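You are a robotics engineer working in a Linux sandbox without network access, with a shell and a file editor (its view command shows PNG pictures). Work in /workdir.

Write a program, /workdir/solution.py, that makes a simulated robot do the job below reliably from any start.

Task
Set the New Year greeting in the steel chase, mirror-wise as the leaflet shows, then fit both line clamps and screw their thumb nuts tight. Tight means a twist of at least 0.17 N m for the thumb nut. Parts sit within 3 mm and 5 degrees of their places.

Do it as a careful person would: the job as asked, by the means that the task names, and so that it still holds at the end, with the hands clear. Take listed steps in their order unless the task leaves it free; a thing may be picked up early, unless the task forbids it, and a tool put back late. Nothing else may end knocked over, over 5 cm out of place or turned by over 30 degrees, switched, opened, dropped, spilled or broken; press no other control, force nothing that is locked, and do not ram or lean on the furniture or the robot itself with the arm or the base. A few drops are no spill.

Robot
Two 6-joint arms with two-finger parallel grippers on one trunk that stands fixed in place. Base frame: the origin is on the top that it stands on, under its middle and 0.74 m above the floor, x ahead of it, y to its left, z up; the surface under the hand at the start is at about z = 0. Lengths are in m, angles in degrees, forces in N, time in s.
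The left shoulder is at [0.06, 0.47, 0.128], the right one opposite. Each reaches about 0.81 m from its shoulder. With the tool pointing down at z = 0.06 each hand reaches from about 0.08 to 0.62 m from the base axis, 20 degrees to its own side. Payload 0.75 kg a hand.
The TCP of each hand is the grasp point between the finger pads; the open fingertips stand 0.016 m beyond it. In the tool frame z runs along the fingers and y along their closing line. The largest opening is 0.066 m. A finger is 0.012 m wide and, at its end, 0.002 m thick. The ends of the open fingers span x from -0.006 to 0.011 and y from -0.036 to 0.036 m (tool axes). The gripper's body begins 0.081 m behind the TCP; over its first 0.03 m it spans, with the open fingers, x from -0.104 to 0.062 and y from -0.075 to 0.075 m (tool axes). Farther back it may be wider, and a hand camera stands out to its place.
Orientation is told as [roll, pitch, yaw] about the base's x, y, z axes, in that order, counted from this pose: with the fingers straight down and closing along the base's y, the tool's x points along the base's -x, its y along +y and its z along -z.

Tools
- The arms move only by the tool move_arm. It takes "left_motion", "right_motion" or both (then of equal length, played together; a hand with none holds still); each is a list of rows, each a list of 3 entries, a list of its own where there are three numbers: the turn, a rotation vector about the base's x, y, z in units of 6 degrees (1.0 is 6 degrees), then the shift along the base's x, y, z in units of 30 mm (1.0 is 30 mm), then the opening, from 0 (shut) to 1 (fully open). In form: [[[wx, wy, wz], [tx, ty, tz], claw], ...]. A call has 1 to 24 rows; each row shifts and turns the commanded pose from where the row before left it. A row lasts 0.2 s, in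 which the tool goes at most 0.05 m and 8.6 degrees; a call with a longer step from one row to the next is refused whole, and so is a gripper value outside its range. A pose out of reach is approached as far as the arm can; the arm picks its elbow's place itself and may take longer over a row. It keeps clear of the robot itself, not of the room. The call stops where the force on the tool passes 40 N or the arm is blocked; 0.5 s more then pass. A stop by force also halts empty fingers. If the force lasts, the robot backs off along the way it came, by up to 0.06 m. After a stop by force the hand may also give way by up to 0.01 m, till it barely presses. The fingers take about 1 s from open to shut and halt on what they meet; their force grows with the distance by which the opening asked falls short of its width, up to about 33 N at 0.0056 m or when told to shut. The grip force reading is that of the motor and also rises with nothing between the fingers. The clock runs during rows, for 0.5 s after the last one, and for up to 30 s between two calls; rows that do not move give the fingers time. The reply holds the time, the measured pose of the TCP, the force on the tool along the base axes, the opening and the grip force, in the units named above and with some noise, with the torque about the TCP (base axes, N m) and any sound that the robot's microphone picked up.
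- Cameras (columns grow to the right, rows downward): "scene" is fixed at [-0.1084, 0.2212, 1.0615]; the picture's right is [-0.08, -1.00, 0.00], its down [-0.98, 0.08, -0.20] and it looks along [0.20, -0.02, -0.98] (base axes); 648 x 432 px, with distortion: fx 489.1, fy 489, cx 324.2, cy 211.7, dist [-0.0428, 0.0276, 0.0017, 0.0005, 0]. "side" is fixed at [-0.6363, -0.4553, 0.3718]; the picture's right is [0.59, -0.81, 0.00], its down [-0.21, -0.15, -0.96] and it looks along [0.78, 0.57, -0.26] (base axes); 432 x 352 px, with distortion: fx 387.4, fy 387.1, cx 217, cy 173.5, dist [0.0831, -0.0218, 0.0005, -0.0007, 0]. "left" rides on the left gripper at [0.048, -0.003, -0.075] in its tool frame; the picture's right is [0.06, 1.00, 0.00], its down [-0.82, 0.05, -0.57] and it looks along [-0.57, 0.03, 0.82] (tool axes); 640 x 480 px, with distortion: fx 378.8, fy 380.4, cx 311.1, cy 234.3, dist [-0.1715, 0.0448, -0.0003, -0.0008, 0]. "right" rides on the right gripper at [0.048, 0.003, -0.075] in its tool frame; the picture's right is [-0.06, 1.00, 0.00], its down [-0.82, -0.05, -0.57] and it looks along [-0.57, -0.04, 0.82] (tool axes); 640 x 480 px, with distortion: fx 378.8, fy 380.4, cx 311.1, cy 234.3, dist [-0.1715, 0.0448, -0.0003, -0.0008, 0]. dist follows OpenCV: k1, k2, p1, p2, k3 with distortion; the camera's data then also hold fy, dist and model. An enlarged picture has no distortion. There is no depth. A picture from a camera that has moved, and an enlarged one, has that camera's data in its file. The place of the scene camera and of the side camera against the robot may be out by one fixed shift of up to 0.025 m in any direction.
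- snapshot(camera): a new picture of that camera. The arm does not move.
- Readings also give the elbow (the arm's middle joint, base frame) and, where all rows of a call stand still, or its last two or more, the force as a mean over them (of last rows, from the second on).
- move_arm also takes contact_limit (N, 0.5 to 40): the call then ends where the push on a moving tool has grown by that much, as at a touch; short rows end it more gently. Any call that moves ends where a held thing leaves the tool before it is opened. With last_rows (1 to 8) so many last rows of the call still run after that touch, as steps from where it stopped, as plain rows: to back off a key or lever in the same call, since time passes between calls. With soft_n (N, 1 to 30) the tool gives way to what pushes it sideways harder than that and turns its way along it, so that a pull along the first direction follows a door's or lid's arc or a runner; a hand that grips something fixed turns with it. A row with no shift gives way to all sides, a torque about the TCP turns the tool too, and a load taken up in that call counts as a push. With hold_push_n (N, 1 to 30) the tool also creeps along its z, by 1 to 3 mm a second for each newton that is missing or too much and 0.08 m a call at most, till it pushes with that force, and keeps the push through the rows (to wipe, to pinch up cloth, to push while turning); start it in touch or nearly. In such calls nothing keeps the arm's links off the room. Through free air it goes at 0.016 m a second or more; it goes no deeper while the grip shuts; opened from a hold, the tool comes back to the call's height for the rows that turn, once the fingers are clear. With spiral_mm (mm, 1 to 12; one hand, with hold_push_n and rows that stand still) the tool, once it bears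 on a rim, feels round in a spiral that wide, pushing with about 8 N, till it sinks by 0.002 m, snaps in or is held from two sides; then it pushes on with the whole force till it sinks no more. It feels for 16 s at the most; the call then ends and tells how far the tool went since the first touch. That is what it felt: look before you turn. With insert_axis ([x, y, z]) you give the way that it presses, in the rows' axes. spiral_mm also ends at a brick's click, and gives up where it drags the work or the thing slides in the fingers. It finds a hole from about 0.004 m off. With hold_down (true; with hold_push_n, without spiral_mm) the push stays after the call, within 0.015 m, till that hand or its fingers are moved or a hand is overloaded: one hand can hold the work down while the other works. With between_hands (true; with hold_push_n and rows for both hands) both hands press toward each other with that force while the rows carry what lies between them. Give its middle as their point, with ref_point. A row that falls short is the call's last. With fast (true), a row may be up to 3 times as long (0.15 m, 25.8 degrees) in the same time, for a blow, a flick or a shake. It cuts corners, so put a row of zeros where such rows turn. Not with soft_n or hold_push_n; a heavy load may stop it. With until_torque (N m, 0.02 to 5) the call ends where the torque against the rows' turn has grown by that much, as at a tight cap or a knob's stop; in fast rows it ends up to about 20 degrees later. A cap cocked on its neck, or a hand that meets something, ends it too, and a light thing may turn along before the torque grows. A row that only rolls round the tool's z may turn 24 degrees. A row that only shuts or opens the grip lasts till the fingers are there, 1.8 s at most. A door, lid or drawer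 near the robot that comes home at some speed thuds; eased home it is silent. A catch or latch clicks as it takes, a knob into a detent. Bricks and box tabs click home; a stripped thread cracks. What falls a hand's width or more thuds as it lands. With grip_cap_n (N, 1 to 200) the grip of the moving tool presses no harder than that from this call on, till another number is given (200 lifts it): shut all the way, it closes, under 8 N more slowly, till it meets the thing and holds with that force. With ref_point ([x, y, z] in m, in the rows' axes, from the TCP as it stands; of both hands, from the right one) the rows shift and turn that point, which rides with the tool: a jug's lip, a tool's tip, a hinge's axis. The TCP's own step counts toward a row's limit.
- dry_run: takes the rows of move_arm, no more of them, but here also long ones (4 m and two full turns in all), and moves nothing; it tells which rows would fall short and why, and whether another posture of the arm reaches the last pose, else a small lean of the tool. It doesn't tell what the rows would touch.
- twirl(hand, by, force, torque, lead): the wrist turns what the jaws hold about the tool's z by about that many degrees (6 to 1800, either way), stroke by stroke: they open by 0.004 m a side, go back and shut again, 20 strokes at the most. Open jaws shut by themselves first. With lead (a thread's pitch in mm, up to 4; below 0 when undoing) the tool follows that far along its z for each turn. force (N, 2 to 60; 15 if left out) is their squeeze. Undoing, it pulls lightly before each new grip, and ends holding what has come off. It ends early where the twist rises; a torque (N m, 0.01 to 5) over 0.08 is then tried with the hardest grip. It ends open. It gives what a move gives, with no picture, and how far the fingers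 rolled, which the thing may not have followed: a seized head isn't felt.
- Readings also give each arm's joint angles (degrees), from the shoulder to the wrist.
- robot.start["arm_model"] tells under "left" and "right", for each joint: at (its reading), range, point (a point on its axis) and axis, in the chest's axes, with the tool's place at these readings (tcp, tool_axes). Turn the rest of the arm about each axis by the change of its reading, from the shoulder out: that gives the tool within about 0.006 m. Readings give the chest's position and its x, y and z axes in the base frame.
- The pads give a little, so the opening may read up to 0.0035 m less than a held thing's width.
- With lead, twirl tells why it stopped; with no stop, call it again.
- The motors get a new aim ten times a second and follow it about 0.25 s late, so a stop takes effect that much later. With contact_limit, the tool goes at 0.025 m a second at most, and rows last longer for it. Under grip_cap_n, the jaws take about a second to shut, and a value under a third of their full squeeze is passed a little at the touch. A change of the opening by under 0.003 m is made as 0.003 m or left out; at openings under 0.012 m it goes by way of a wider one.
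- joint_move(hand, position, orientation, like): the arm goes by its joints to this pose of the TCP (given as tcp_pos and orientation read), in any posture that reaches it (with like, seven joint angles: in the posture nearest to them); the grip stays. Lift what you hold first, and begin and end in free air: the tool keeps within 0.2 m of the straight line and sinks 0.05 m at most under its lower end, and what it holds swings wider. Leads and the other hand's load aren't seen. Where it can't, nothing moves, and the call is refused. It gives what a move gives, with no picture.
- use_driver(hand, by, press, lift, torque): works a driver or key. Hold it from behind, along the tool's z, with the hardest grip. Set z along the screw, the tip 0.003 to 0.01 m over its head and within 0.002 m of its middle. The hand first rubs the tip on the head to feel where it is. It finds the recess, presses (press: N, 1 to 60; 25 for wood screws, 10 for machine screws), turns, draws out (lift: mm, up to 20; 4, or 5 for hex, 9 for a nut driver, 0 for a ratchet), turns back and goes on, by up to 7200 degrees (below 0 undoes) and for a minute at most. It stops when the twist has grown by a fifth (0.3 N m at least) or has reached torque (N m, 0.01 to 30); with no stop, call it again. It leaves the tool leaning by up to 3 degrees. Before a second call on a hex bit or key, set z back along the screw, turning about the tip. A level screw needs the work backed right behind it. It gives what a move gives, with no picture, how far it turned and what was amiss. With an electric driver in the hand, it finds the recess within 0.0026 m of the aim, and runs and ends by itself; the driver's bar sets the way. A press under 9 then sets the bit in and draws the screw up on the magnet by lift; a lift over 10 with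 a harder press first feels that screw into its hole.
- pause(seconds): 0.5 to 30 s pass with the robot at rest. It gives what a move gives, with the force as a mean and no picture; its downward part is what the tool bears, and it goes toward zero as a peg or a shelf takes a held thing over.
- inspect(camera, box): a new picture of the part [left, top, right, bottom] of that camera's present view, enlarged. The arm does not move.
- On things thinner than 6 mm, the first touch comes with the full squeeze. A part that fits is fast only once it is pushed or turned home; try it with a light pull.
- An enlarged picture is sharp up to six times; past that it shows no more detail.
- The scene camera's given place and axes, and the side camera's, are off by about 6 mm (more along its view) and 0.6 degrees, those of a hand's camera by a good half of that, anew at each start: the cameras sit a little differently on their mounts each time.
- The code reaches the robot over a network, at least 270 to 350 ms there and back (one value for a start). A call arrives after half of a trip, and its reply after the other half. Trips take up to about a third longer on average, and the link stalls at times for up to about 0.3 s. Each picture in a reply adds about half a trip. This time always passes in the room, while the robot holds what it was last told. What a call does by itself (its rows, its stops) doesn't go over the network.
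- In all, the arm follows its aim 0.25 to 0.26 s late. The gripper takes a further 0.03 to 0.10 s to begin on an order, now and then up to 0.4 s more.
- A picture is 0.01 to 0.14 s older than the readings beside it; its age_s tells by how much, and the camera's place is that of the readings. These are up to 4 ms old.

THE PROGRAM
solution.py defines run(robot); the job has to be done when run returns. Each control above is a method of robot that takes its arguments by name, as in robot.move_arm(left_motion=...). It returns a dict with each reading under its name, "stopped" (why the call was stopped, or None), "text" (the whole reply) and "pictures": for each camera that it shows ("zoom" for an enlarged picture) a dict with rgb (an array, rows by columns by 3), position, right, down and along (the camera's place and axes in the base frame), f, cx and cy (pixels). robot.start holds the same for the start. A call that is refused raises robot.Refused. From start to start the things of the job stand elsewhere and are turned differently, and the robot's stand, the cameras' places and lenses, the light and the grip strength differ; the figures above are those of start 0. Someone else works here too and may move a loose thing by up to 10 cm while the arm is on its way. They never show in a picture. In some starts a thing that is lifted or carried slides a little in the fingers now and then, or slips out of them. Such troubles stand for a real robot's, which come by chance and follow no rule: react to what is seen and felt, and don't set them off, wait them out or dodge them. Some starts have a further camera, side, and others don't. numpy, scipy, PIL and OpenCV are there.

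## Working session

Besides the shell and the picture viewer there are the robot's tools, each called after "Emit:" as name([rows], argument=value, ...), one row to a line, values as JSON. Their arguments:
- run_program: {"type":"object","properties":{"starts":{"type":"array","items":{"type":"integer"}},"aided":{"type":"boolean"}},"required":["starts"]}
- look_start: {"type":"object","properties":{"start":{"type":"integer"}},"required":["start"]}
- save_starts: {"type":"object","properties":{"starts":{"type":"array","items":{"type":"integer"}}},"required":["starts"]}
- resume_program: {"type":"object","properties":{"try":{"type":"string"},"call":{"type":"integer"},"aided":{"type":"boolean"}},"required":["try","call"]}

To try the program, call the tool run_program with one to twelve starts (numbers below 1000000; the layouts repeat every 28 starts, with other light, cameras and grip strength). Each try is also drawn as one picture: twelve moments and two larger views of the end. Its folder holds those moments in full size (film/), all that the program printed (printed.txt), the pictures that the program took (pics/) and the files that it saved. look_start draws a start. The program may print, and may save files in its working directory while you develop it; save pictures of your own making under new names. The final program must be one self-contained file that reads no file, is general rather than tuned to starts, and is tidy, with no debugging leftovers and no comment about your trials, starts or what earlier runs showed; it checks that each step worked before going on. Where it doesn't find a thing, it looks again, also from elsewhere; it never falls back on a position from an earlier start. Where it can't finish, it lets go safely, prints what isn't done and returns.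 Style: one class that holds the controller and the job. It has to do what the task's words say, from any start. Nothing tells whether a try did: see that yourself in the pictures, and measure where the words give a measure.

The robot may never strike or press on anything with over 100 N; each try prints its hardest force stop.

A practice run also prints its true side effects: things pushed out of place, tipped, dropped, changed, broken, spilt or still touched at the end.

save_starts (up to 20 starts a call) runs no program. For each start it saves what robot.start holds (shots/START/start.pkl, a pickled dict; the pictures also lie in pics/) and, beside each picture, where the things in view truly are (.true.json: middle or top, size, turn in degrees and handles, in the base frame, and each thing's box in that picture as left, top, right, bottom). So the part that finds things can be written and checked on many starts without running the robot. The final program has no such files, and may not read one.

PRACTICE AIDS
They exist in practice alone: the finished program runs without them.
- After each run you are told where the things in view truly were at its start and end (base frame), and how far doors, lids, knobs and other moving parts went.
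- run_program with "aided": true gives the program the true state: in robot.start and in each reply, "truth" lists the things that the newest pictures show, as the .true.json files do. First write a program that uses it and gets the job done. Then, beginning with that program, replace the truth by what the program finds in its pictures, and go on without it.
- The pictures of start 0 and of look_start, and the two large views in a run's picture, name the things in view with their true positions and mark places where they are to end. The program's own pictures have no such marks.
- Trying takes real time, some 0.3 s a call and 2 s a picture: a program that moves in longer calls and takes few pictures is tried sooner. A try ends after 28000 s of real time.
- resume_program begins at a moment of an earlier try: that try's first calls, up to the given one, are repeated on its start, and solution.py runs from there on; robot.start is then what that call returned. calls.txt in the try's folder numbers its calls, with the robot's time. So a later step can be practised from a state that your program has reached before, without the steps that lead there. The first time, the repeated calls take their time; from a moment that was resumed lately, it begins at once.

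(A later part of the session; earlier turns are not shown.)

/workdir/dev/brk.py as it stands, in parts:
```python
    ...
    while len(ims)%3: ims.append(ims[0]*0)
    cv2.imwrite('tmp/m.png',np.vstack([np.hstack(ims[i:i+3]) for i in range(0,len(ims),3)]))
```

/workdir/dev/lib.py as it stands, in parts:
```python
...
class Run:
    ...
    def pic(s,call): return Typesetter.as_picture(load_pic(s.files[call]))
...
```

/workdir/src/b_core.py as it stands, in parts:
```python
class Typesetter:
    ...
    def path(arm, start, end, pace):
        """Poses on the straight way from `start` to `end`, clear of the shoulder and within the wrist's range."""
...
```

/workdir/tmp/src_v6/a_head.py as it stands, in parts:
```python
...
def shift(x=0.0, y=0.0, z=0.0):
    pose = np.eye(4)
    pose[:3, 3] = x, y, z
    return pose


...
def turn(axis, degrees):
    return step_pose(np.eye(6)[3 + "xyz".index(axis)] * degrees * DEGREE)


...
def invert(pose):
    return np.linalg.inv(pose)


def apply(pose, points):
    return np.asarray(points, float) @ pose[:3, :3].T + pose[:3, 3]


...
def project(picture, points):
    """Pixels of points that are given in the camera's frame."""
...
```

Emit:
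run_program(starts=[1024,1025,1026,1027,1028,1029,1030,1031,1032,1033,1034,1035], aided=true)

```text
start 1024: the program ran to its end; ended at 1647 s after 1205 calls; force stops 0; side effects: none; picture: runs/039_start1024/film.png
truly, at the start (base frame, m): steel type chase middle [0.255, 0.012, 0.015], turned -93.0 degrees; blank spacer middle [0.263, -0.174, 0.017], turned -84.0 degrees; letter h type middle [0.368, 0.337, 0.019], turned -109.0 degrees; letter a type middle [0.256, 0.321, 0.019], turned -109.0 degrees; letter p type middle [0.213, -0.179, 0.019], turned -84.0 degrees; letter p type middle [0.226, 0.387, 0.019], turned -109.0 degrees; letter y type middle [0.286, 0.256, 0.019], turned -109.0 degrees; blank spacer middle [0.192, 0.289, 0.017], turned -109.0 degrees; line clamp middle [0.343, 0.266, 0.013], turned -109.0 degrees; star type middle [0.219, -0.231, 0.019], turned -84.0 degrees; figure two type middle [0.268, -0.226, 0.019], turned -84.0 degrees; figure nought type middle [0.174, -0.288, 0.019], turned -84.0 degrees; figure two type middle [0.209, 0.338, 0.019], turned -109.0 degrees; figure seven type middle [0.164, -0.184, 0.019], turned -84.0 degrees; star type middle [0.273, 0.37, 0.019], turned -109.0 degrees; line clamp middle [0.316, -0.197, 0.013], turned -84.0 degrees
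truly, at the end (base frame, m): steel type chase middle [0.255, 0.012, 0.015], turned -93.0 degrees; blank spacer middle [0.273, -0.035, 0.018], turned 87.0 degrees; letter h type middle [0.274, -0.022, 0.02], turned 87.0 degrees; letter a type middle [0.275, -0.005, 0.02], turned -93.0 degrees; letter p type middle [0.276, 0.026, 0.02], turned -93.0 degrees; letter p type middle [0.276, 0.011, 0.02], turned -93.0 degrees; letter y type middle [0.278, 0.041, 0.02], turned -93.0 degrees; blank spacer middle [0.279, 0.054, 0.018], turned -93.0 degrees; line clamp middle [0.28, 0.084, 0.014], turned 87.0 degrees; star type middle [0.232, -0.024, 0.02], turned -93.0 degrees; figure two type middle [0.233, -0.006, 0.02], turned -93.0 degrees; figure nought type middle [0.233, 0.008, 0.02], turned -93.0 degrees; figure two type middle [0.234, 0.022, 0.02], turned -93.0 degrees; figure seven type middle [0.235, 0.035, 0.02], turned -93.0 degrees; star type middle [0.236, 0.053, 0.02], turned -93.0 degrees; line clamp middle [0.23, -0.06, 0.014], turned -93.0 degrees
The greeting is set, both clamps are fitted and both nuts are tight.
worst [  1.5 180.  180. ]
cpu 189 setbacks 26 ['106:the fingers did not take the lump squarely', '123:the fingers did not take the lump squarely', '249:the space lay on its side', '405:the H has been moved', '412:the H has been moved', '419:the H has been moved', '426:the H has been moved', '433:the H has been moved']

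start 1025: the program ran to its end; ended at 1101 s after 800 calls; force stops 0; side effects: none; picture: runs/039_start1025/film.png
truly, at the start (base frame, m): steel type chase middle [0.209, 0.027, 0.015], turned -80.0 degrees; blank spacer middle [0.255, -0.205, 0.017], turned -107.0 degrees; letter h type middle [0.319, 0.352, 0.019], turned -78.0 degrees; letter a type middle [0.233, 0.28, 0.019], turned -78.0 degrees; letter p type middle [0.207, -0.191, 0.019], turned -107.0 degrees; letter p type middle [0.173, 0.321, 0.019], turned -78.0 degrees; letter y type middle [0.292, 0.24, 0.019], turned -78.0 degrees; blank spacer middle [0.195, 0.219, 0.017], turned -78.0 degrees; line clamp middle [0.335, 0.279, 0.013], turned -78.0 degrees; star type middle [0.192, -0.241, 0.019], turned -107.0 degrees; figure two type middle [0.24, -0.255, 0.019], turned -107.0 degrees; figure nought type middle [0.129, -0.276, 0.019], turned -107.0 degrees; figure two type middle [0.184, 0.27, 0.019], turned -78.0 degrees; figure seven type middle [0.159, -0.176, 0.019], turned -107.0 degrees; star type middle [0.222, 0.331, 0.019], turned -78.0 degrees; line clamp middle [0.295, -0.246, 0.013], turned -107.0 degrees
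truly, at the end (base frame, m): steel type chase middle [0.209, 0.027, 0.015], turned -80.0 degrees; blank spacer middle [0.237, -0.015, 0.018], turned -80.0 degrees; letter h type middle [0.235, -0.002, 0.02], turned -80.0 degrees; letter a type middle [0.232, 0.015, 0.02], turned -80.0 degrees; letter p type middle [0.227, 0.045, 0.02], turned -80.0 degrees; letter p type middle [0.229, 0.031, 0.02], turned -80.0 degrees; letter y type middle [0.225, 0.061, 0.02], turned -80.0 degrees; blank spacer middle [0.222, 0.074, 0.018], turned -80.0 degrees; line clamp middle [0.217, 0.103, 0.014], turned 100.0 degrees; star type middle [0.195, -0.015, 0.02], turned -80.0 degrees; figure two type middle [0.192, 0.004, 0.02], turned -80.0 degrees; figure nought type middle [0.189, 0.018, 0.02], turned -80.0 degrees; figure two type middle [0.187, 0.032, 0.02], turned -80.0 degrees; figure seven type middle [0.184, 0.045, 0.02], turned -80.0 degrees; star type middle [0.181, 0.062, 0.02], turned -80.0 degrees; line clamp middle [0.201, -0.049, 0.014], turned -80.0 degrees
The greeting is set, both clamps are fitted and both nuts are tight.
worst [1.3 0.  0. ]
cpu 108 setbacks 9 ['116:the H is not where it was']

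start 1026: the program ran to its end; ended at 1024 s after 794 calls; force stops 0; side effects: none; picture: runs/039_start1026/film.png
truly, at the start (base frame, m): steel type chase middle [0.219, -0.007, 0.015], turned -56.0 degrees; blank spacer middle [0.232, -0.177, 0.017], turned -89.0 degrees; letter h type middle [0.24, 0.295, 0.019], turned -90.0 degrees; letter a type middle [0.139, 0.244, 0.019], turned -90.0 degrees; letter p type middle [0.182, -0.178, 0.019], turned -89.0 degrees; letter p type middle [0.09, 0.296, 0.019], turned -90.0 degrees; letter y type middle [0.189, 0.191, 0.019], turned -90.0 degrees; blank spacer middle [0.089, 0.192, 0.017], turned -90.0 degrees; line clamp middle [0.239, 0.22, 0.013], turned -90.0 degrees; star type middle [0.183, -0.23, 0.019], turned -89.0 degrees; figure two type middle [0.233, -0.229, 0.019], turned -89.0 degrees; figure nought type middle [0.134, -0.282, 0.019], turned -89.0 degrees; figure two type middle [0.089, 0.244, 0.019], turned -90.0 degrees; figure seven type middle [0.132, -0.178, 0.019], turned -89.0 degrees; star type middle [0.14, 0.296, 0.019], turned -90.0 degrees; line clamp middle [0.283, -0.204, 0.013], turned -89.0 degrees
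truly, at the end (base frame, m): steel type chase middle [0.219, -0.007, 0.015], turned -56.0 degrees; blank spacer middle [0.262, -0.034, 0.018], turned -56.0 degrees; letter h type middle [0.255, -0.022, 0.02], turned -56.0 degrees; letter a type middle [0.245, -0.008, 0.02], turned -56.0 degrees; letter p type middle [0.236, 0.005, 0.02], turned -56.0 degrees; letter p type middle [0.228, 0.017, 0.02], turned -56.0 degrees; letter y type middle [0.219, 0.029, 0.02], turned -56.0 degrees; blank spacer middle [0.211, 0.04, 0.018], turned -56.0 degrees; line clamp middle [0.195, 0.065, 0.014], turned 124.0 degrees; star type middle [0.179, 0.014, 0.02], turned -56.0 degrees; figure two type middle [0.197, -0.012, 0.02], turned -56.0 degrees; figure nought type middle [0.205, -0.024, 0.02], turned -56.0 degrees; figure two type middle [0.212, -0.035, 0.02], turned -56.0 degrees; figure seven type middle [0.189, -0.001, 0.02], turned -56.0 degrees; star type middle [0.223, -0.05, 0.02], turned -56.0 degrees; line clamp middle [0.243, -0.079, 0.014], turned -56.0 degrees
The greeting is set, both clamps are fitted and both nuts are tight.
worst [1.7 0.  0. ]
cpu 109 setbacks 10 ['472:the left arm does not get there']

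start 1027: the program ran to its end; ended at 1156 s after 840 calls; force stops 0; side effects: none; picture: runs/039_start1027/film.png
truly, at the start (base frame, m): steel type chase middle [0.204, 0.023, 0.015], turned -65.0 degrees; blank spacer middle [0.233, -0.197, 0.017], turned -94.0 degrees; letter h type middle [0.317, 0.305, 0.019], turned -106.0 degrees; letter a type middle [0.207, 0.282, 0.019], turned -106.0 degrees; letter p type middle [0.183, -0.194, 0.019], turned -94.0 degrees; letter p type middle [0.173, 0.345, 0.019], turned -106.0 degrees; letter y type middle [0.241, 0.218, 0.019], turned -106.0 degrees; blank spacer middle [0.145, 0.245, 0.017], turned -106.0 degrees; line clamp middle [0.297, 0.233, 0.013], turned -106.0 degrees; star type middle [0.179, -0.246, 0.019], turned -94.0 degrees; figure two type middle [0.229, -0.249, 0.019], turned -94.0 degrees; figure nought type middle [0.125, -0.294, 0.019], turned -94.0 degrees; figure two type middle [0.159, 0.295, 0.019], turned -106.0 degrees; figure seven type middle [0.133, -0.19, 0.019], turned -94.0 degrees; star type middle [0.221, 0.332, 0.019], turned -106.0 degrees; line clamp middle [0.281, -0.229, 0.013], turned -94.0 degrees
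truly, at the end (base frame, m): steel type chase middle [0.204, 0.023, 0.015], turned -65.0 degrees; blank spacer middle [0.205, 0.072, 0.018], turned -65.0 degrees; letter h type middle [0.237, 0.002, 0.02], turned -65.0 degrees; letter a type middle [0.229, 0.018, 0.02], turned -65.0 degrees; letter p type middle [0.217, 0.046, 0.02], turned -65.0 degrees; letter p type middle [0.223, 0.033, 0.02], turned -65.0 degrees; letter y type middle [0.21, 0.06, 0.02], turned -65.0 degrees; blank spacer middle [0.243, -0.01, 0.018], turned -65.0 degrees; line clamp middle [0.192, 0.098, 0.014], turned 115.0 degrees; star type middle [0.201, -0.02, 0.02], turned -65.0 degrees; figure two type middle [0.182, 0.022, 0.02], turned -65.0 degrees; figure nought type middle [0.187, 0.009, 0.02], turned -65.0 degrees; figure two type middle [0.194, -0.004, 0.02], turned -65.0 degrees; figure seven type middle [0.176, 0.034, 0.02], turned -65.0 degrees; star type middle [0.169, 0.05, 0.02], turned -65.0 degrees; line clamp middle [0.217, -0.053, 0.014], turned -65.0 degrees
The greeting is set, both clamps are fitted and both nuts are tight.
worst [0.9 0.  0. ]
cpu 116 setbacks 10 ['316:the fingers did not take the lump squarely', '333:the fingers did not take the lump squarely']

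start 1028: the program ran to its end; ended at 1100 s after 814 calls; force stops 0; side effects: none; picture: runs/039_start1028/film.png
truly, at the start (base frame, m): steel type chase middle [0.27, 0.053, 0.015], turned -88.0 degrees; blank spacer middle [0.172, -0.105, 0.017], turned -91.0 degrees; letter h type middle [0.324, 0.351, 0.019], turned -94.0 degrees; letter a type middle [0.22, 0.306, 0.019], turned -94.0 degrees; letter p type middle [0.122, -0.104, 0.019], turned -91.0 degrees; letter p type middle [0.174, 0.361, 0.019], turned -94.0 degrees; letter y type middle [0.267, 0.25, 0.019], turned -94.0 degrees; blank spacer middle [0.167, 0.257, 0.017], turned -94.0 degrees; line clamp middle [0.319, 0.276, 0.013], turned -94.0 degrees; star type middle [0.121, -0.156, 0.019], turned -91.0 degrees; figure two type middle [0.171, -0.157, 0.019], turned -91.0 degrees; figure nought type middle [0.07, -0.207, 0.019], turned -91.0 degrees; figure two type middle [0.171, 0.309, 0.019], turned -94.0 degrees; figure seven type middle [0.072, -0.103, 0.019], turned -91.0 degrees; star type middle [0.224, 0.358, 0.019], turned -94.0 degrees; line clamp middle [0.222, -0.134, 0.013], turned -91.0 degrees
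truly, at the end (base frame, m): steel type chase middle [0.268, 0.056, 0.015], turned -86.0 degrees; blank spacer middle [0.285, 0.101, 0.018], turned -86.0 degrees; letter h type middle [0.291, 0.025, 0.02], turned -86.0 degrees; letter a type middle [0.29, 0.042, 0.02], turned -86.0 degrees; letter p type middle [0.288, 0.072, 0.02], turned -86.0 degrees; letter p type middle [0.288, 0.058, 0.02], turned -86.0 degrees; letter y type middle [0.287, 0.088, 0.02], turned -86.0 degrees; blank spacer middle [0.292, 0.011, 0.018], turned -86.0 degrees; line clamp middle [0.284, 0.13, 0.014], turned 94.0 degrees; star type middle [0.25, 0.017, 0.02], turned -86.0 degrees; figure two type middle [0.249, 0.035, 0.02], turned -86.0 degrees; figure nought type middle [0.247, 0.049, 0.02], turned -86.0 degrees; figure two type middle [0.246, 0.063, 0.02], turned -86.0 degrees; figure seven type middle [0.246, 0.076, 0.02], turned -86.0 degrees; star type middle [0.244, 0.094, 0.02], turned -86.0 degrees; line clamp middle [0.252, -0.019, 0.014], turned -86.0 degrees
The greeting is set, both clamps are fitted and both nuts are tight.
worst [1.3 0.  0. ]
cpu 103 setbacks 12 ['325:the space does not sit in its place', '665:the nut does not go in', '742:the fingers do not get into place', '753:the fingers do not get into place']

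start 1029: the program ran to its end; ended at 1238 s after 942 calls; force stops 0; side effects: none; picture: runs/039_start1029/film.png
truly, at the start (base frame, m): steel type chase middle [0.266, 0.018, 0.015], turned -103.0 degrees; blank spacer middle [0.221, -0.188, 0.017], turned -95.0 degrees; letter h type middle [0.333, 0.34, 0.019], turned -97.0 degrees; letter a type middle [0.227, 0.299, 0.019], turned -97.0 degrees; letter p type middle [0.171, -0.184, 0.019], turned -95.0 degrees; letter p type middle [0.184, 0.357, 0.019], turned -97.0 degrees; letter y type middle [0.271, 0.242, 0.019], turned -97.0 degrees; blank spacer middle [0.172, 0.253, 0.017], turned -97.0 degrees; line clamp middle [0.324, 0.265, 0.013], turned -97.0 degrees; star type middle [0.166, -0.235, 0.019], turned -95.0 degrees; figure two type middle [0.216, -0.24, 0.019], turned -95.0 degrees; figure nought type middle [0.112, -0.283, 0.019], turned -95.0 degrees; figure two type middle [0.178, 0.305, 0.019], turned -97.0 degrees; figure seven type middle [0.121, -0.179, 0.019], turned -95.0 degrees; star type middle [0.233, 0.351, 0.019], turned -97.0 degrees; line clamp middle [0.268, -0.22, 0.013], turned -95.0 degrees
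truly, at the end (base frame, m): steel type chase middle [0.267, 0.018, 0.015], turned -103.0 degrees; blank spacer middle [0.276, -0.032, 0.018], turned -103.0 degrees; letter h type middle [0.28, -0.019, 0.02], turned -103.0 degrees; letter a type middle [0.284, -0.002, 0.02], turned -103.0 degrees; letter p type middle [0.29, 0.028, 0.02], turned -103.0 degrees; letter p type middle [0.287, 0.014, 0.02], turned -103.0 degrees; letter y type middle [0.294, 0.043, 0.02], turned -102.0 degrees; blank spacer middle [0.297, 0.056, 0.018], turned -103.0 degrees; line clamp middle [0.303, 0.084, 0.014], turned 77.0 degrees; star type middle [0.237, -0.015, 0.02], turned -103.0 degrees; figure two type middle [0.241, 0.003, 0.02], turned -103.0 degrees; figure nought type middle [0.245, 0.016, 0.02], turned -103.0 degrees; figure two type middle [0.248, 0.03, 0.02], turned -104.0 degrees; figure seven type middle [0.251, 0.044, 0.02], turned -103.0 degrees; star type middle [0.255, 0.061, 0.02], turned -103.0 degrees; line clamp middle [0.23, -0.049, 0.014], turned -103.0 degrees
The greeting is set, both clamps are fitted and both nuts are tight.
worst [1.5 1.  0. ]
cpu 150 setbacks 11 ['196:the A is not where it was', '220:the fingers do not get into place', '699:the star is not where it was']

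start 1030: the program ran to its end; ended at 1228 s after 876 calls; force stops 0; side effects: none; picture: runs/039_start1030/film.png
truly, at the start (base frame, m): steel type chase middle [0.222, 0.021, 0.015], turned -74.0 degrees; blank spacer middle [0.188, -0.186, 0.017], turned -74.0 degrees; letter h type middle [0.257, 0.36, 0.019], turned -78.0 degrees; letter a type middle [0.17, 0.288, 0.019], turned -78.0 degrees; letter p type middle [0.14, -0.2, 0.019], turned -74.0 degrees; letter p type middle [0.11, 0.328, 0.019], turned -78.0 degrees; letter y type middle [0.23, 0.248, 0.019], turned -78.0 degrees; blank spacer middle [0.133, 0.227, 0.017], turned -78.0 degrees; line clamp middle [0.273, 0.287, 0.013], turned -78.0 degrees; star type middle [0.155, -0.25, 0.019], turned -74.0 degrees; figure two type middle [0.203, -0.236, 0.019], turned -74.0 degrees; figure nought type middle [0.121, -0.314, 0.019], turned -74.0 degrees; figure two type middle [0.122, 0.277, 0.019], turned -78.0 degrees; figure seven type middle [0.092, -0.214, 0.019], turned -74.0 degrees; star type middle [0.159, 0.339, 0.019], turned -78.0 degrees; line clamp middle [0.244, -0.199, 0.013], turned -74.0 degrees
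truly, at the end (base frame, m): steel type chase middle [0.221, 0.019, 0.015], turned -75.0 degrees; blank spacer middle [0.253, -0.02, 0.018], turned -74.0 degrees; letter h type middle [0.249, -0.007, 0.02], turned -75.0 degrees; letter a type middle [0.245, 0.01, 0.02], turned -75.0 degrees; letter p type middle [0.241, 0.026, 0.02], turned -75.0 degrees; letter p type middle [0.237, 0.04, 0.02], turned -75.0 degrees; letter y type middle [0.233, 0.055, 0.02], turned -75.0 degrees; blank spacer middle [0.23, 0.068, 0.018], turned 105.0 degrees; line clamp middle [0.222, 0.096, 0.014], turned 105.0 degrees; star type middle [0.211, -0.024, 0.02], turned -75.0 degrees; figure two type middle [0.199, 0.022, 0.02], turned -75.0 degrees; figure nought type middle [0.202, 0.008, 0.02], turned -75.0 degrees; figure two type middle [0.206, -0.005, 0.02], turned -75.0 degrees; figure seven type middle [0.195, 0.035, 0.02], turned -75.0 degrees; star type middle [0.19, 0.052, 0.02], turned -75.0 degrees; line clamp middle [0.22, -0.057, 0.014], turned -75.0 degrees
The greeting is set, both clamps are fitted and both nuts are tight.
worst [  1. 180. 180.]
cpu 111 setbacks 10 ['827:the nut does not sit on its stud']

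start 1031: the program ran to its end; ended at 1096 s after 800 calls; force stops 0; side effects: none; picture: runs/039_start1031/film.png
truly, at the start (base frame, m): steel type chase middle [0.167, 0.0, 0.015], turned -95.0 degrees; blank spacer middle [0.168, -0.203, 0.017], turned -108.0 degrees; letter h type middle [0.202, 0.308, 0.019], turned -90.0 degrees; letter a type middle [0.102, 0.256, 0.019], turned -90.0 degrees; letter p type middle [0.121, -0.187, 0.019], turned -108.0 degrees; letter p type middle [0.052, 0.308, 0.019], turned -90.0 degrees; letter y type middle [0.152, 0.204, 0.019], turned -90.0 degrees; blank spacer middle [0.052, 0.204, 0.017], turned -90.0 degrees; line clamp middle [0.202, 0.234, 0.013], turned -90.0 degrees; star type middle [0.104, -0.237, 0.019], turned -108.0 degrees; figure two type middle [0.152, -0.252, 0.019], turned -108.0 degrees; figure nought type middle [0.041, -0.271, 0.019], turned -108.0 degrees; figure two type middle [0.052, 0.256, 0.019], turned -90.0 degrees; figure seven type middle [0.073, -0.172, 0.019], turned -108.0 degrees; star type middle [0.102, 0.308, 0.019], turned -90.0 degrees; line clamp middle [0.207, -0.245, 0.013], turned -108.0 degrees
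truly, at the end (base frame, m): steel type chase middle [0.167, 0.0, 0.015], turned -95.0 degrees; blank spacer middle [0.183, -0.047, 0.018], turned -95.0 degrees; letter h type middle [0.185, -0.034, 0.02], turned -95.0 degrees; letter a type middle [0.186, -0.017, 0.02], turned -95.0 degrees; letter p type middle [0.188, -0.001, 0.02], turned -95.0 degrees; letter p type middle [0.189, 0.014, 0.02], turned -97.0 degrees; letter y type middle [0.19, 0.029, 0.02], turned -97.0 degrees; blank spacer middle [0.191, 0.043, 0.018], turned -95.0 degrees; line clamp middle [0.194, 0.071, 0.014], turned 85.0 degrees; star type middle [0.15, 0.042, 0.02], turned -95.0 degrees; figure two type middle [0.147, 0.011, 0.02], turned -95.0 degrees; figure nought type middle [0.146, -0.003, 0.02], turned -95.0 degrees; figure two type middle [0.144, -0.017, 0.02], turned -95.0 degrees; figure seven type middle [0.148, 0.024, 0.02], turned -95.0 degrees; star type middle [0.142, -0.035, 0.02], turned -95.0 degrees; line clamp middle [0.139, -0.07, 0.014], turned -95.0 degrees
The greeting is set, both clamps are fitted and both nuts are tight.
worst [1.7 2.  0. ]
cpu 105 setbacks 10 ['605:the clamp does not go in']

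start 1032: the program ran to its end; ended at 1432 s after 1025 calls; force stops 0; side effects: none; picture: runs/039_start1032/film.png
truly, at the start (base frame, m): steel type chase middle [0.208, -0.033, 0.015], turned -82.0 degrees; blank spacer middle [0.152, -0.216, 0.017], turned -87.0 degrees; letter h type middle [0.212, 0.332, 0.019], turned -68.0 degrees; letter a type middle [0.138, 0.247, 0.019], turned -68.0 degrees; letter p type middle [0.102, -0.218, 0.019], turned -87.0 degrees; letter p type middle [0.073, 0.277, 0.019], turned -68.0 degrees; letter y type middle [0.204, 0.217, 0.019], turned -68.0 degrees; blank spacer middle [0.111, 0.18, 0.017], turned -68.0 degrees; line clamp middle [0.24, 0.262, 0.013], turned -68.0 degrees; star type middle [0.104, -0.27, 0.019], turned -87.0 degrees; figure two type middle [0.154, -0.268, 0.019], turned -87.0 degrees; figure nought type middle [0.057, -0.325, 0.019], turned -87.0 degrees; figure two type middle [0.092, 0.228, 0.019], turned -68.0 degrees; figure seven type middle [0.052, -0.221, 0.019], turned -87.0 degrees; star type middle [0.119, 0.295, 0.019], turned -68.0 degrees; line clamp middle [0.203, -0.241, 0.013], turned -87.0 degrees
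truly, at the end (base frame, m): steel type chase middle [0.208, -0.033, 0.015], turned -82.0 degrees; blank spacer middle [0.235, -0.076, 0.018], turned -82.0 degrees; letter h type middle [0.233, -0.062, 0.02], turned 98.0 degrees; letter a type middle [0.23, -0.045, 0.02], turned -82.0 degrees; letter p type middle [0.228, -0.029, 0.02], turned -81.0 degrees; letter p type middle [0.226, -0.014, 0.02], turned -82.0 degrees; letter y type middle [0.224, 0.001, 0.02], turned -82.0 degrees; blank spacer middle [0.222, 0.014, 0.018], turned -82.0 degrees; line clamp middle [0.218, 0.043, 0.014], turned 98.0 degrees; star type middle [0.181, 0.003, 0.02], turned -82.0 degrees; figure two type middle [0.186, -0.028, 0.02], turned -82.0 degrees; figure nought type middle [0.188, -0.041, 0.02], turned -82.0 degrees; figure two type middle [0.19, -0.055, 0.02], turned -82.0 degrees; figure seven type middle [0.184, -0.015, 0.02], turned -82.0 degrees; star type middle [0.192, -0.074, 0.02], turned -83.0 degrees; line clamp middle [0.197, -0.109, 0.014], turned -82.0 degrees
The greeting is set, both clamps are fitted and both nuts are tight.
worst [  1. 180.   0.]
cpu 130 setbacks 12 ['243:the fingers do not get into place', '769:the 2 is not where it was']

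start 1033: the program ran to its end; ended at 1335 s after 971 calls; force stops 0; side effects: none; picture: runs/039_start1033/film.png
truly, at the start (base frame, m): steel type chase middle [0.16, -0.021, 0.015], turned -114.0 degrees; blank spacer middle [0.196, -0.196, 0.017], turned -91.0 degrees; letter h type middle [0.213, 0.285, 0.019], turned -102.0 degrees; letter a type middle [0.104, 0.255, 0.019], turned -102.0 degrees; letter p type middle [0.146, -0.195, 0.019], turned -91.0 degrees; letter p type middle [0.066, 0.316, 0.019], turned -102.0 degrees; letter y type middle [0.142, 0.193, 0.019], turned -102.0 degrees; blank spacer middle [0.045, 0.214, 0.017], turned -102.0 degrees; line clamp middle [0.197, 0.211, 0.013], turned -102.0 degrees; star type middle [0.145, -0.247, 0.019], turned -91.0 degrees; figure two type middle [0.195, -0.248, 0.019], turned -91.0 degrees; figure nought type middle [0.094, -0.298, 0.019], turned -91.0 degrees; figure two type middle [0.056, 0.265, 0.019], turned -102.0 degrees; figure seven type middle [0.096, -0.194, 0.019], turned -91.0 degrees; star type middle [0.115, 0.306, 0.019], turned -102.0 degrees; line clamp middle [0.246, -0.224, 0.013], turned -91.0 degrees
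truly, at the end (base frame, m): steel type chase middle [0.16, -0.021, 0.015], turned -114.0 degrees; blank spacer middle [0.161, -0.072, 0.018], turned -114.0 degrees; letter h type middle [0.166, -0.06, 0.02], turned -114.0 degrees; letter a type middle [0.173, -0.044, 0.02], turned -114.0 degrees; letter p type middle [0.179, -0.029, 0.02], turned -113.0 degrees; letter p type middle [0.185, -0.015, 0.02], turned -113.0 degrees; letter y type middle [0.192, -0.001, 0.02], turned -113.0 degrees; blank spacer middle [0.197, 0.011, 0.018], turned -113.0 degrees; line clamp middle [0.209, 0.038, 0.014], turned 66.0 degrees; star type middle [0.156, 0.024, 0.02], turned -114.0 degrees; figure two type middle [0.133, -0.03, 0.02], turned -114.0 degrees; figure nought type middle [0.138, -0.018, 0.02], turned -114.0 degrees; figure two type middle [0.144, -0.005, 0.02], turned -114.0 degrees; figure seven type middle [0.149, 0.007, 0.02], turned -114.0 degrees; star type middle [0.125, -0.048, 0.02], turned -114.0 degrees; line clamp middle [0.111, -0.081, 0.014], turned -113.0 degrees
The greeting is set, both clamps are fitted and both nuts are tight.
worst [1.2 1.  0. ]
cpu 168 setbacks 13 ['394:the 2 is not where it was', '440:the left arm does not get there']

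start 1034: the program ran to its end; ended at 1089 s after 797 calls; force stops 0; side effects: none; picture: runs/039_start1034/film.png
truly, at the start (base frame, m): steel type chase middle [0.367, 0.065, 0.015], turned 95.0 degrees; blank spacer middle [0.312, 0.313, 0.017], turned 75.0 degrees; letter h type middle [0.389, -0.266, 0.019], turned 112.0 degrees; letter a type middle [0.463, -0.181, 0.019], turned 112.0 degrees; letter p type middle [0.36, 0.3, 0.019], turned 75.0 degrees; letter p type middle [0.528, -0.21, 0.019], turned 112.0 degrees; letter y type middle [0.397, -0.151, 0.019], turned 112.0 degrees; blank spacer middle [0.49, -0.114, 0.017], turned 112.0 degrees; line clamp middle [0.361, -0.196, 0.013], turned 112.0 degrees; star type middle [0.374, 0.35, 0.019], turned 75.0 degrees; figure two type middle [0.325, 0.363, 0.019], turned 75.0 degrees; figure nought type middle [0.435, 0.388, 0.019], turned 75.0 degrees; figure two type middle [0.509, -0.162, 0.019], turned 112.0 degrees; figure seven type middle [0.409, 0.287, 0.019], turned 75.0 degrees; star type middle [0.482, -0.229, 0.019], turned 112.0 degrees; line clamp middle [0.271, 0.352, 0.013], turned 75.0 degrees
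truly, at the end (base frame, m): steel type chase middle [0.362, 0.062, 0.015], turned 93.0 degrees; blank spacer middle [0.339, 0.107, 0.018], turned -87.0 degrees; letter h type middle [0.34, 0.094, 0.02], turned 93.0 degrees; letter a type middle [0.341, 0.076, 0.02], turned 93.0 degrees; letter p type middle [0.341, 0.06, 0.02], turned 93.0 degrees; letter p type middle [0.342, 0.046, 0.02], turned 93.0 degrees; letter y type middle [0.343, 0.03, 0.02], turned 92.0 degrees; blank spacer middle [0.344, 0.017, 0.018], turned 92.0 degrees; line clamp middle [0.345, -0.012, 0.014], turned -87.0 degrees; star type middle [0.385, 0.024, 0.02], turned 93.0 degrees; figure two type middle [0.384, 0.056, 0.02], turned 93.0 degrees; figure nought type middle [0.383, 0.07, 0.02], turned 93.0 degrees; figure two type middle [0.382, 0.083, 0.02], turned 93.0 degrees; figure seven type middle [0.384, 0.042, 0.02], turned 94.0 degrees; star type middle [0.381, 0.102, 0.02], turned 93.0 degrees; line clamp middle [0.38, 0.137, 0.014], turned 93.0 degrees
The greeting is set, both clamps are fitted and both nuts are tight.
worst [  1.2 180.    0. ]
cpu 108 setbacks 11 ['562:the clamp is not where it was', '647:the chase was lost from sight', '670:the chase was lost from sight']

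start 1035: the program ran to its end; ended at 1018 s after 754 calls; force stops 0; side effects: none; picture: runs/039_start1035/film.png
truly, at the start (base frame, m): steel type chase middle [0.215, -0.01, 0.015], turned -122.0 degrees; blank spacer middle [0.201, -0.195, 0.017], turned -82.0 degrees; letter h type middle [0.288, 0.26, 0.019], turned -108.0 degrees; letter a type middle [0.177, 0.242, 0.019], turned -108.0 degrees; letter p type middle [0.151, -0.202, 0.019], turned -82.0 degrees; letter p type middle [0.145, 0.307, 0.019], turned -108.0 degrees; letter y type middle [0.208, 0.177, 0.019], turned -108.0 degrees; blank spacer middle [0.113, 0.208, 0.017], turned -108.0 degrees; line clamp middle [0.265, 0.189, 0.013], turned -108.0 degrees; star type middle [0.158, -0.253, 0.019], turned -82.0 degrees; figure two type middle [0.208, -0.247, 0.019], turned -82.0 degrees; figure nought type middle [0.116, -0.312, 0.019], turned -82.0 degrees; figure two type middle [0.129, 0.257, 0.019], turned -108.0 degrees; figure seven type middle [0.102, -0.209, 0.019], turned -82.0 degrees; star type middle [0.193, 0.291, 0.019], turned -108.0 degrees; line clamp middle [0.254, -0.216, 0.013], turned -82.0 degrees
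truly, at the end (base frame, m): steel type chase middle [0.215, -0.01, 0.015], turned -122.0 degrees; blank spacer middle [0.209, -0.06, 0.018], turned -122.0 degrees; letter h type middle [0.216, -0.048, 0.02], turned -122.0 degrees; letter a type middle [0.225, -0.034, 0.02], turned -122.0 degrees; letter p type middle [0.233, -0.02, 0.02], turned -123.0 degrees; letter p type middle [0.241, -0.008, 0.02], turned -123.0 degrees; letter y type middle [0.249, 0.005, 0.02], turned -122.0 degrees; blank spacer middle [0.256, 0.017, 0.018], turned -122.0 degrees; line clamp middle [0.273, 0.042, 0.014], turned 58.0 degrees; star type middle [0.177, -0.031, 0.02], turned -123.0 degrees; figure two type middle [0.202, 0.009, 0.02], turned -122.0 degrees; figure nought type middle [0.195, -0.003, 0.02], turned -122.0 degrees; figure two type middle [0.187, -0.015, 0.02], turned -122.0 degrees; figure seven type middle [0.209, 0.02, 0.02], turned -122.0 degrees; star type middle [0.218, 0.035, 0.02], turned -122.0 degrees; line clamp middle [0.158, -0.06, 0.014], turned -122.0 degrees
The greeting is set, both clamps are fitted and both nuts are tight.
worst [1.5 1.  0. ]
cpu 95 setbacks 8 []
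```

```bash
cd /workdir; grep -hE "LUMP (H|0|space)|black" runs/039_start1032/notes.txt runs/039_start1030/notes.txt | cut -c1-130 | head -30; cat dev/show.py
```

```text
[114 164s]  LUMP H [251.6  96. ] [256.9  84.8   0.  -71.7] [21.9 18.7] true H [254.  85.   9.] tilt 90
[132 194s]  LUMP H [213.9 331.2] [213.9 331.1   7.   37.1] [24.7 19.3] true H [212. 332.  16.] tilt 90
[137 200s]   black 0 0.03
[142 209s]   black 180 0.28
[161 239s]  LUMP H [222.6 337.6] none true H [212. 334.  19.] tilt 0
[228 336s]   black 0 0.02
[233 345s]   black 180 0.51
[275 414s]   black 0 0.02
[280 423s]   black 180 0.47
[368 564s]   black 0 0.01
[373 573s]   black 180 0.38
[624 918s]   black 0 0.01
[629 927s]   black 180 0.41
[670 990s]   black 0 0.01
[675 998s]   black 180 0.38
[267 388s]   black 0 0.38
[344 506s]  LUMP space [149.8 160. ] [151.5 153.8   0.   49.5] [17.7 17.1] true space [155. 155.   5.] tilt 90
[362 540s]  LUMP space [128.9 225.2] [131.2 223.2   7.  162. ] [19.  17.7] true space [135. 225.  12.] tilt 90
[380 568s]  LUMP space [122.8 225.9] none true space [133. 225.  17.] tilt 180
[471 702s]   black 0 0.01
[476 711s]   black 180 0.01
[505 756s]   black 0 0.48
# show.py RUN cols width call[:kind] ... : pictures with fitted outlines, optionally cropped round the kind
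import sys;sys.path.insert(0,'/workdir/dev')
from lib import *
R=Run(sys.argv[1]);ims=[]
for a in sys.argv[4:]:
    c,_,k=a.partition(':');c=int(c);p=R.pic(c);im=cv2.imread(R.files[c]);S=1;o=np.zeros(2)
    fs=[f for f in R.fits if f['call']==c and f['kind'] not in('camera','fingers')]
    if k:
        f=[f for f in fs if f['kind']==k.rstrip('-')][-1];px=project(p,apply(f['seen'],[(0,0,SIZES[f['kind']][2])]))[0]
        o=np.clip(px-(107,80),0,(640-214,480-160)).astype(int);S=3
        im=cv2.resize(im[o[1]:o[1]+160,o[0]:o[0]+214],None,fx=3,fy=3,interpolation=cv2.INTER_CUBIC)
    if not k.endswith('-'):
      for f in fs:
        for x in (project(p,apply(f['seen'],shape_of(f['kind']).points))-o+.5)*S-.5:
            if abs(x).max()<3000: cv2.circle(im,tuple(np.round(x).astype(int)),1,(0,0,255) if f['kind']!='chase' else (0,255,255),-1)
    cv2.putText(im,a,(5,20),0,.7,(255,0,255),2);ims.append(im)
mont(ims,int(sys.argv[2]),int(sys.argv[3]))
```

```bash
cd /workdir; cat > tmp/q.py <<'E'
import sys;sys.path.insert(0,'/workdir/dev')
from lib import *
ims=[]
for run,calls in(('039_start1032',(114,132,137,142,161)),('039_start1030',(344,362,380))):
    R=Run(run);N=open(R.d+'/notes.txt').read()
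    for c in calls:
        f=[f for f in R.fits if f['call']==c and f['kind']=='camera'][0];p=R.pic(c)
        name='letter h' if '32' in run else 'blank'
        T=[np.array(t['centre'])*1e3 for t in R.L['truths'][c] if name in t['name']]
        P=[project(p,apply(invert(f['tool']@f['seat']),t)) for t in T];px=min(P,key=lambda q:np.linalg.norm(q-(320,240)))
        o=np.clip(px-(80,80),0,(480,320)).astype(int)
        im=cv2.resize(cv2.imread(R.files[c])[o[1]:o[1]+160,o[0]:o[0]+160],None,fx=2,fy=2,interpolation=cv2.INTER_CUBIC)
        cv2.putText(im,str(c),(5,20),0,.6,(255,0,255),2);ims.append(im)
cv2.imwrite('tmp/m.png',np.vstack([np.hstack(ims[:4]),np.hstack(ims[4:])]))
E
python tmp/q.py
```

```text
(no output)
```

View /workdir/tmp/m.png

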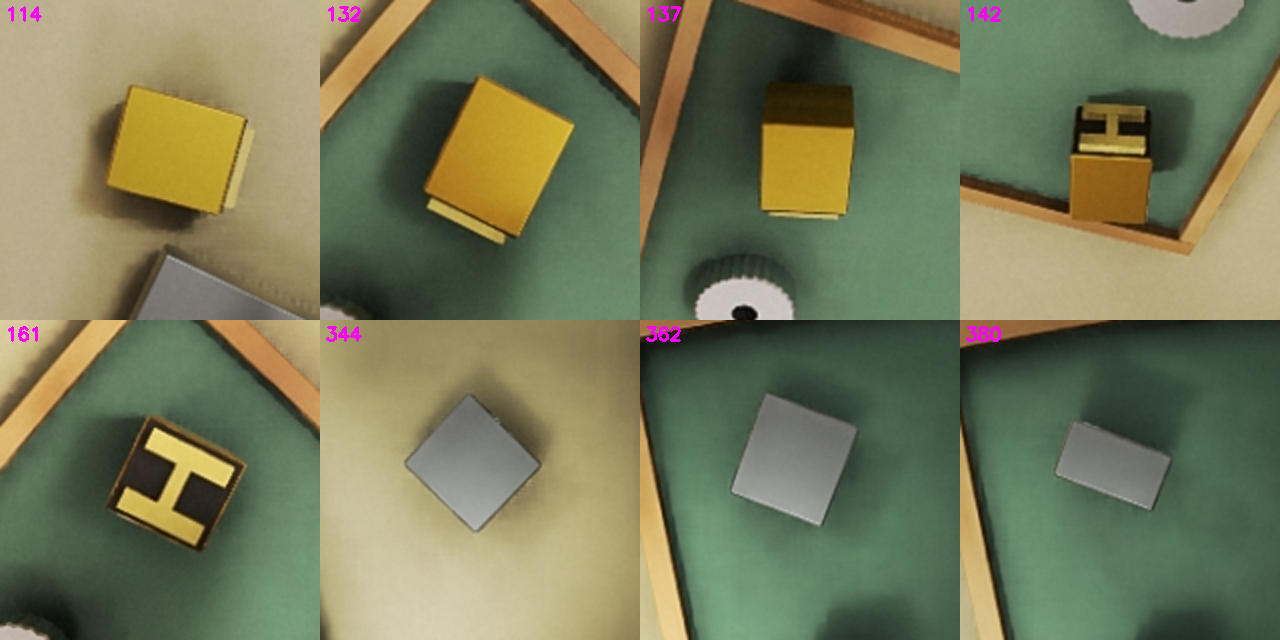

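```bash
cd /workdir; cat > tmp/q.py <<'E'
import sys;sys.path.insert(0,'/workdir/dev')
from lib import *
# closest views of the -y and +y faces of standing pieces in the trays
cands={}
for run in('039_start1032','039_start1030','039_start1025','039_start1034'):
    R=Run(run)
    for f in R.fits:
        if f['kind']!='camera': continue
        cam=f['tool']@f['seat']
        for t in R.L['truths'][f['call']] or []:
            k=[n for n in('blank','letter h','nought','letter a') if n in t['name']]
            if not k or t.get('tilt',0)>5 or t['centre'][2]>(.0175 if k[0]=='blank' else .0195): continue
            P=shift(*np.array(t['centre'])*1e3)@turn('z',t['yaw']);e=apply(invert(P),cam[:3,3]);d=np.linalg.norm(e)
            q=apply(invert(cam),P[:3,3])
            if q[2]<60 or abs(q[0]/q[2])>.6 or not -.5<q[1]/q[2]<.45: continue
            if f['op']<60 and q[1]/q[2]>-.2: continue
            cands.setdefault((k[0],int(np.sign(e[1]))),[]).append((abs(e[1])/d/d,run,f['call'],q))
ims=[];Rs={}
for key in sorted(cands):
    for s,run,c,q in sorted(cands[key],key=lambda x:-x[0])[:2]:
        R=Rs.setdefault(run,Run(run));p=R.pic(c);px=project(p,q);o=np.clip(px-(50,50),0,(540,380)).astype(int)
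        im=cv2.resize(cv2.imread(R.files[c])[o[1]:o[1]+100,o[0]:o[0]+100],None,fx=3,fy=3,interpolation=cv2.INTER_CUBIC)
        im=np.clip(255*(im/255)**.6,0,255).astype(np.uint8)
        cv2.putText(im,f'{key[0]} {key[1]}',(5,20),0,.6,(255,0,255),2);ims.append(im)
while len(ims)%4: ims.append(ims[0]*0)
cv2.imwrite('tmp/m.png',np.vstack([np.hstack(ims[i:i+4]) for i in range(0,len(ims),4)]))
E
python tmp/q.py
```

```text
(no output)
```

View /workdir/tmp/m.png

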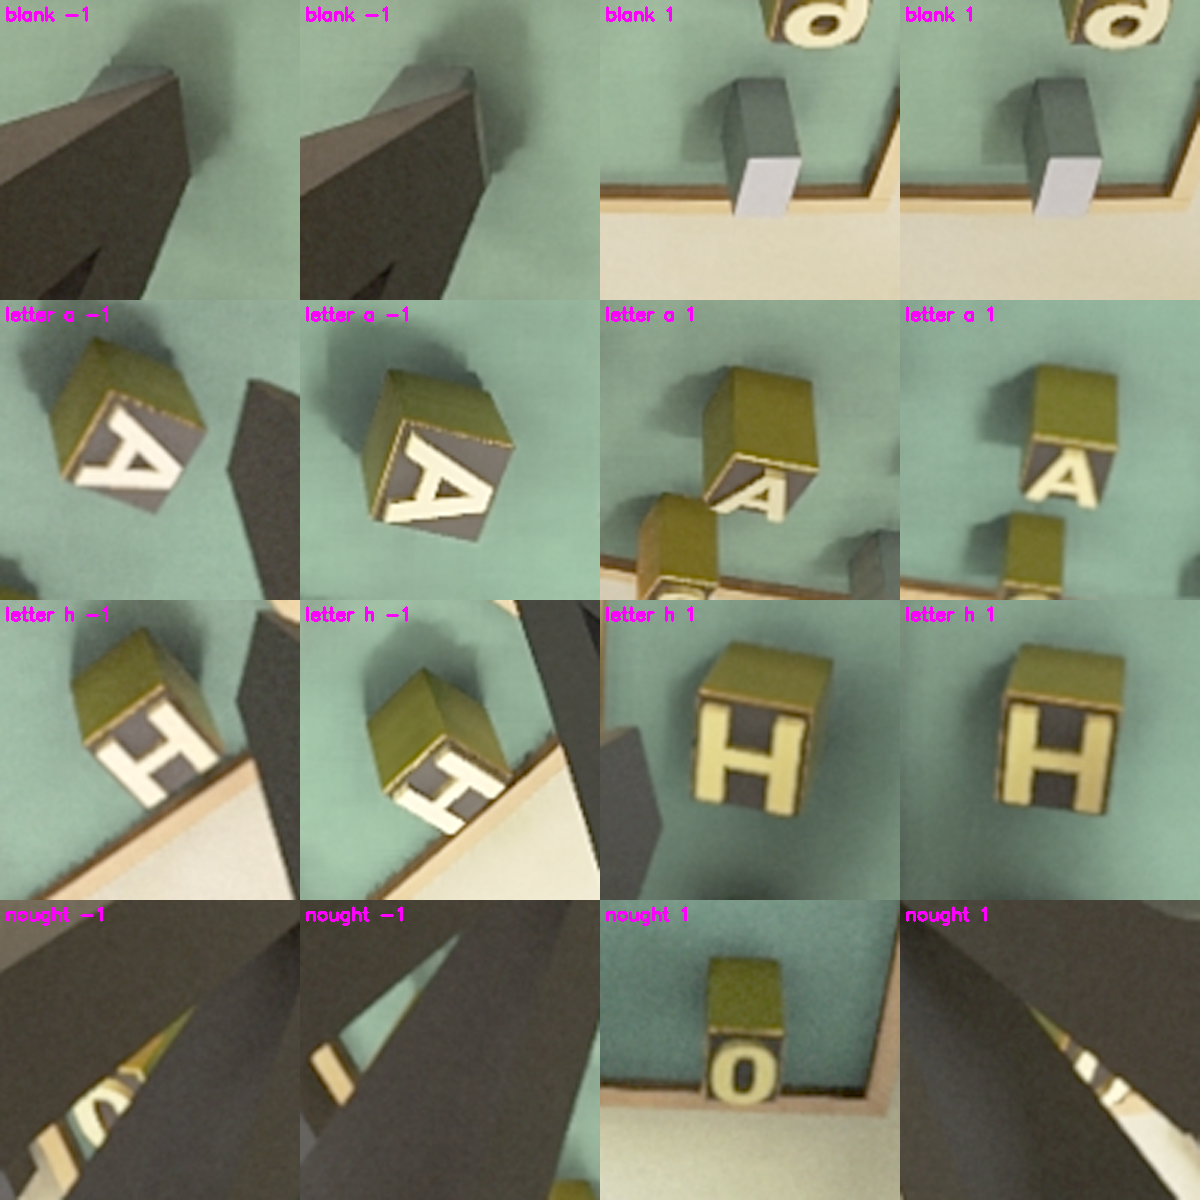

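```bash
cd /workdir; cat > tmp/q.py <<'E'
import sys;sys.path.insert(0,'/workdir/dev')
from lib import *
cands=[]
for run in [os.path.basename(r) for r in glob.glob('runs/039_*')]:
    R=Run(run)
    for f in R.fits:
        if f['kind']!='camera' or f['op']<60: continue
        cam=f['tool']@f['seat']
        for t in R.L['truths'][f['call']] or []:
            if 'blank' not in t['name'] or not 80<t.get('tilt',0)<100: continue
            q=apply(invert(cam),np.array(t['centre'])*1e3)
            if q[2]>60 and abs(q[0]/q[2])<.6 and -.5<q[1]/q[2]<.2: cands.append((np.linalg.norm(q),run,f['call'],q))
ims=[];Rs={}
for s,run,c,q in sorted(cands,key=lambda x:x[0])[:12]:
    R=Rs.setdefault(run,Run(run));p=R.pic(c);px=project(p,q);o=np.clip(px-(50,50),0,(540,380)).astype(int)
    im=cv2.resize(cv2.imread(R.files[c])[o[1]:o[1]+100,o[0]:o[0]+100],None,fx=3,fy=3,interpolation=cv2.INTER_CUBIC)
    cv2.putText(im,f'{run[-4:]} {c}',(5,20),0,.6,(255,0,255),2);ims.append(im)
while len(ims)%4: ims.append(ims[0]*0)
cv2.imwrite('tmp/m.png',np.vstack([np.hstack(ims[i:i+4]) for i in range(0,len(ims),4)]))
E
python tmp/q.py
```

```text
(no output)
```

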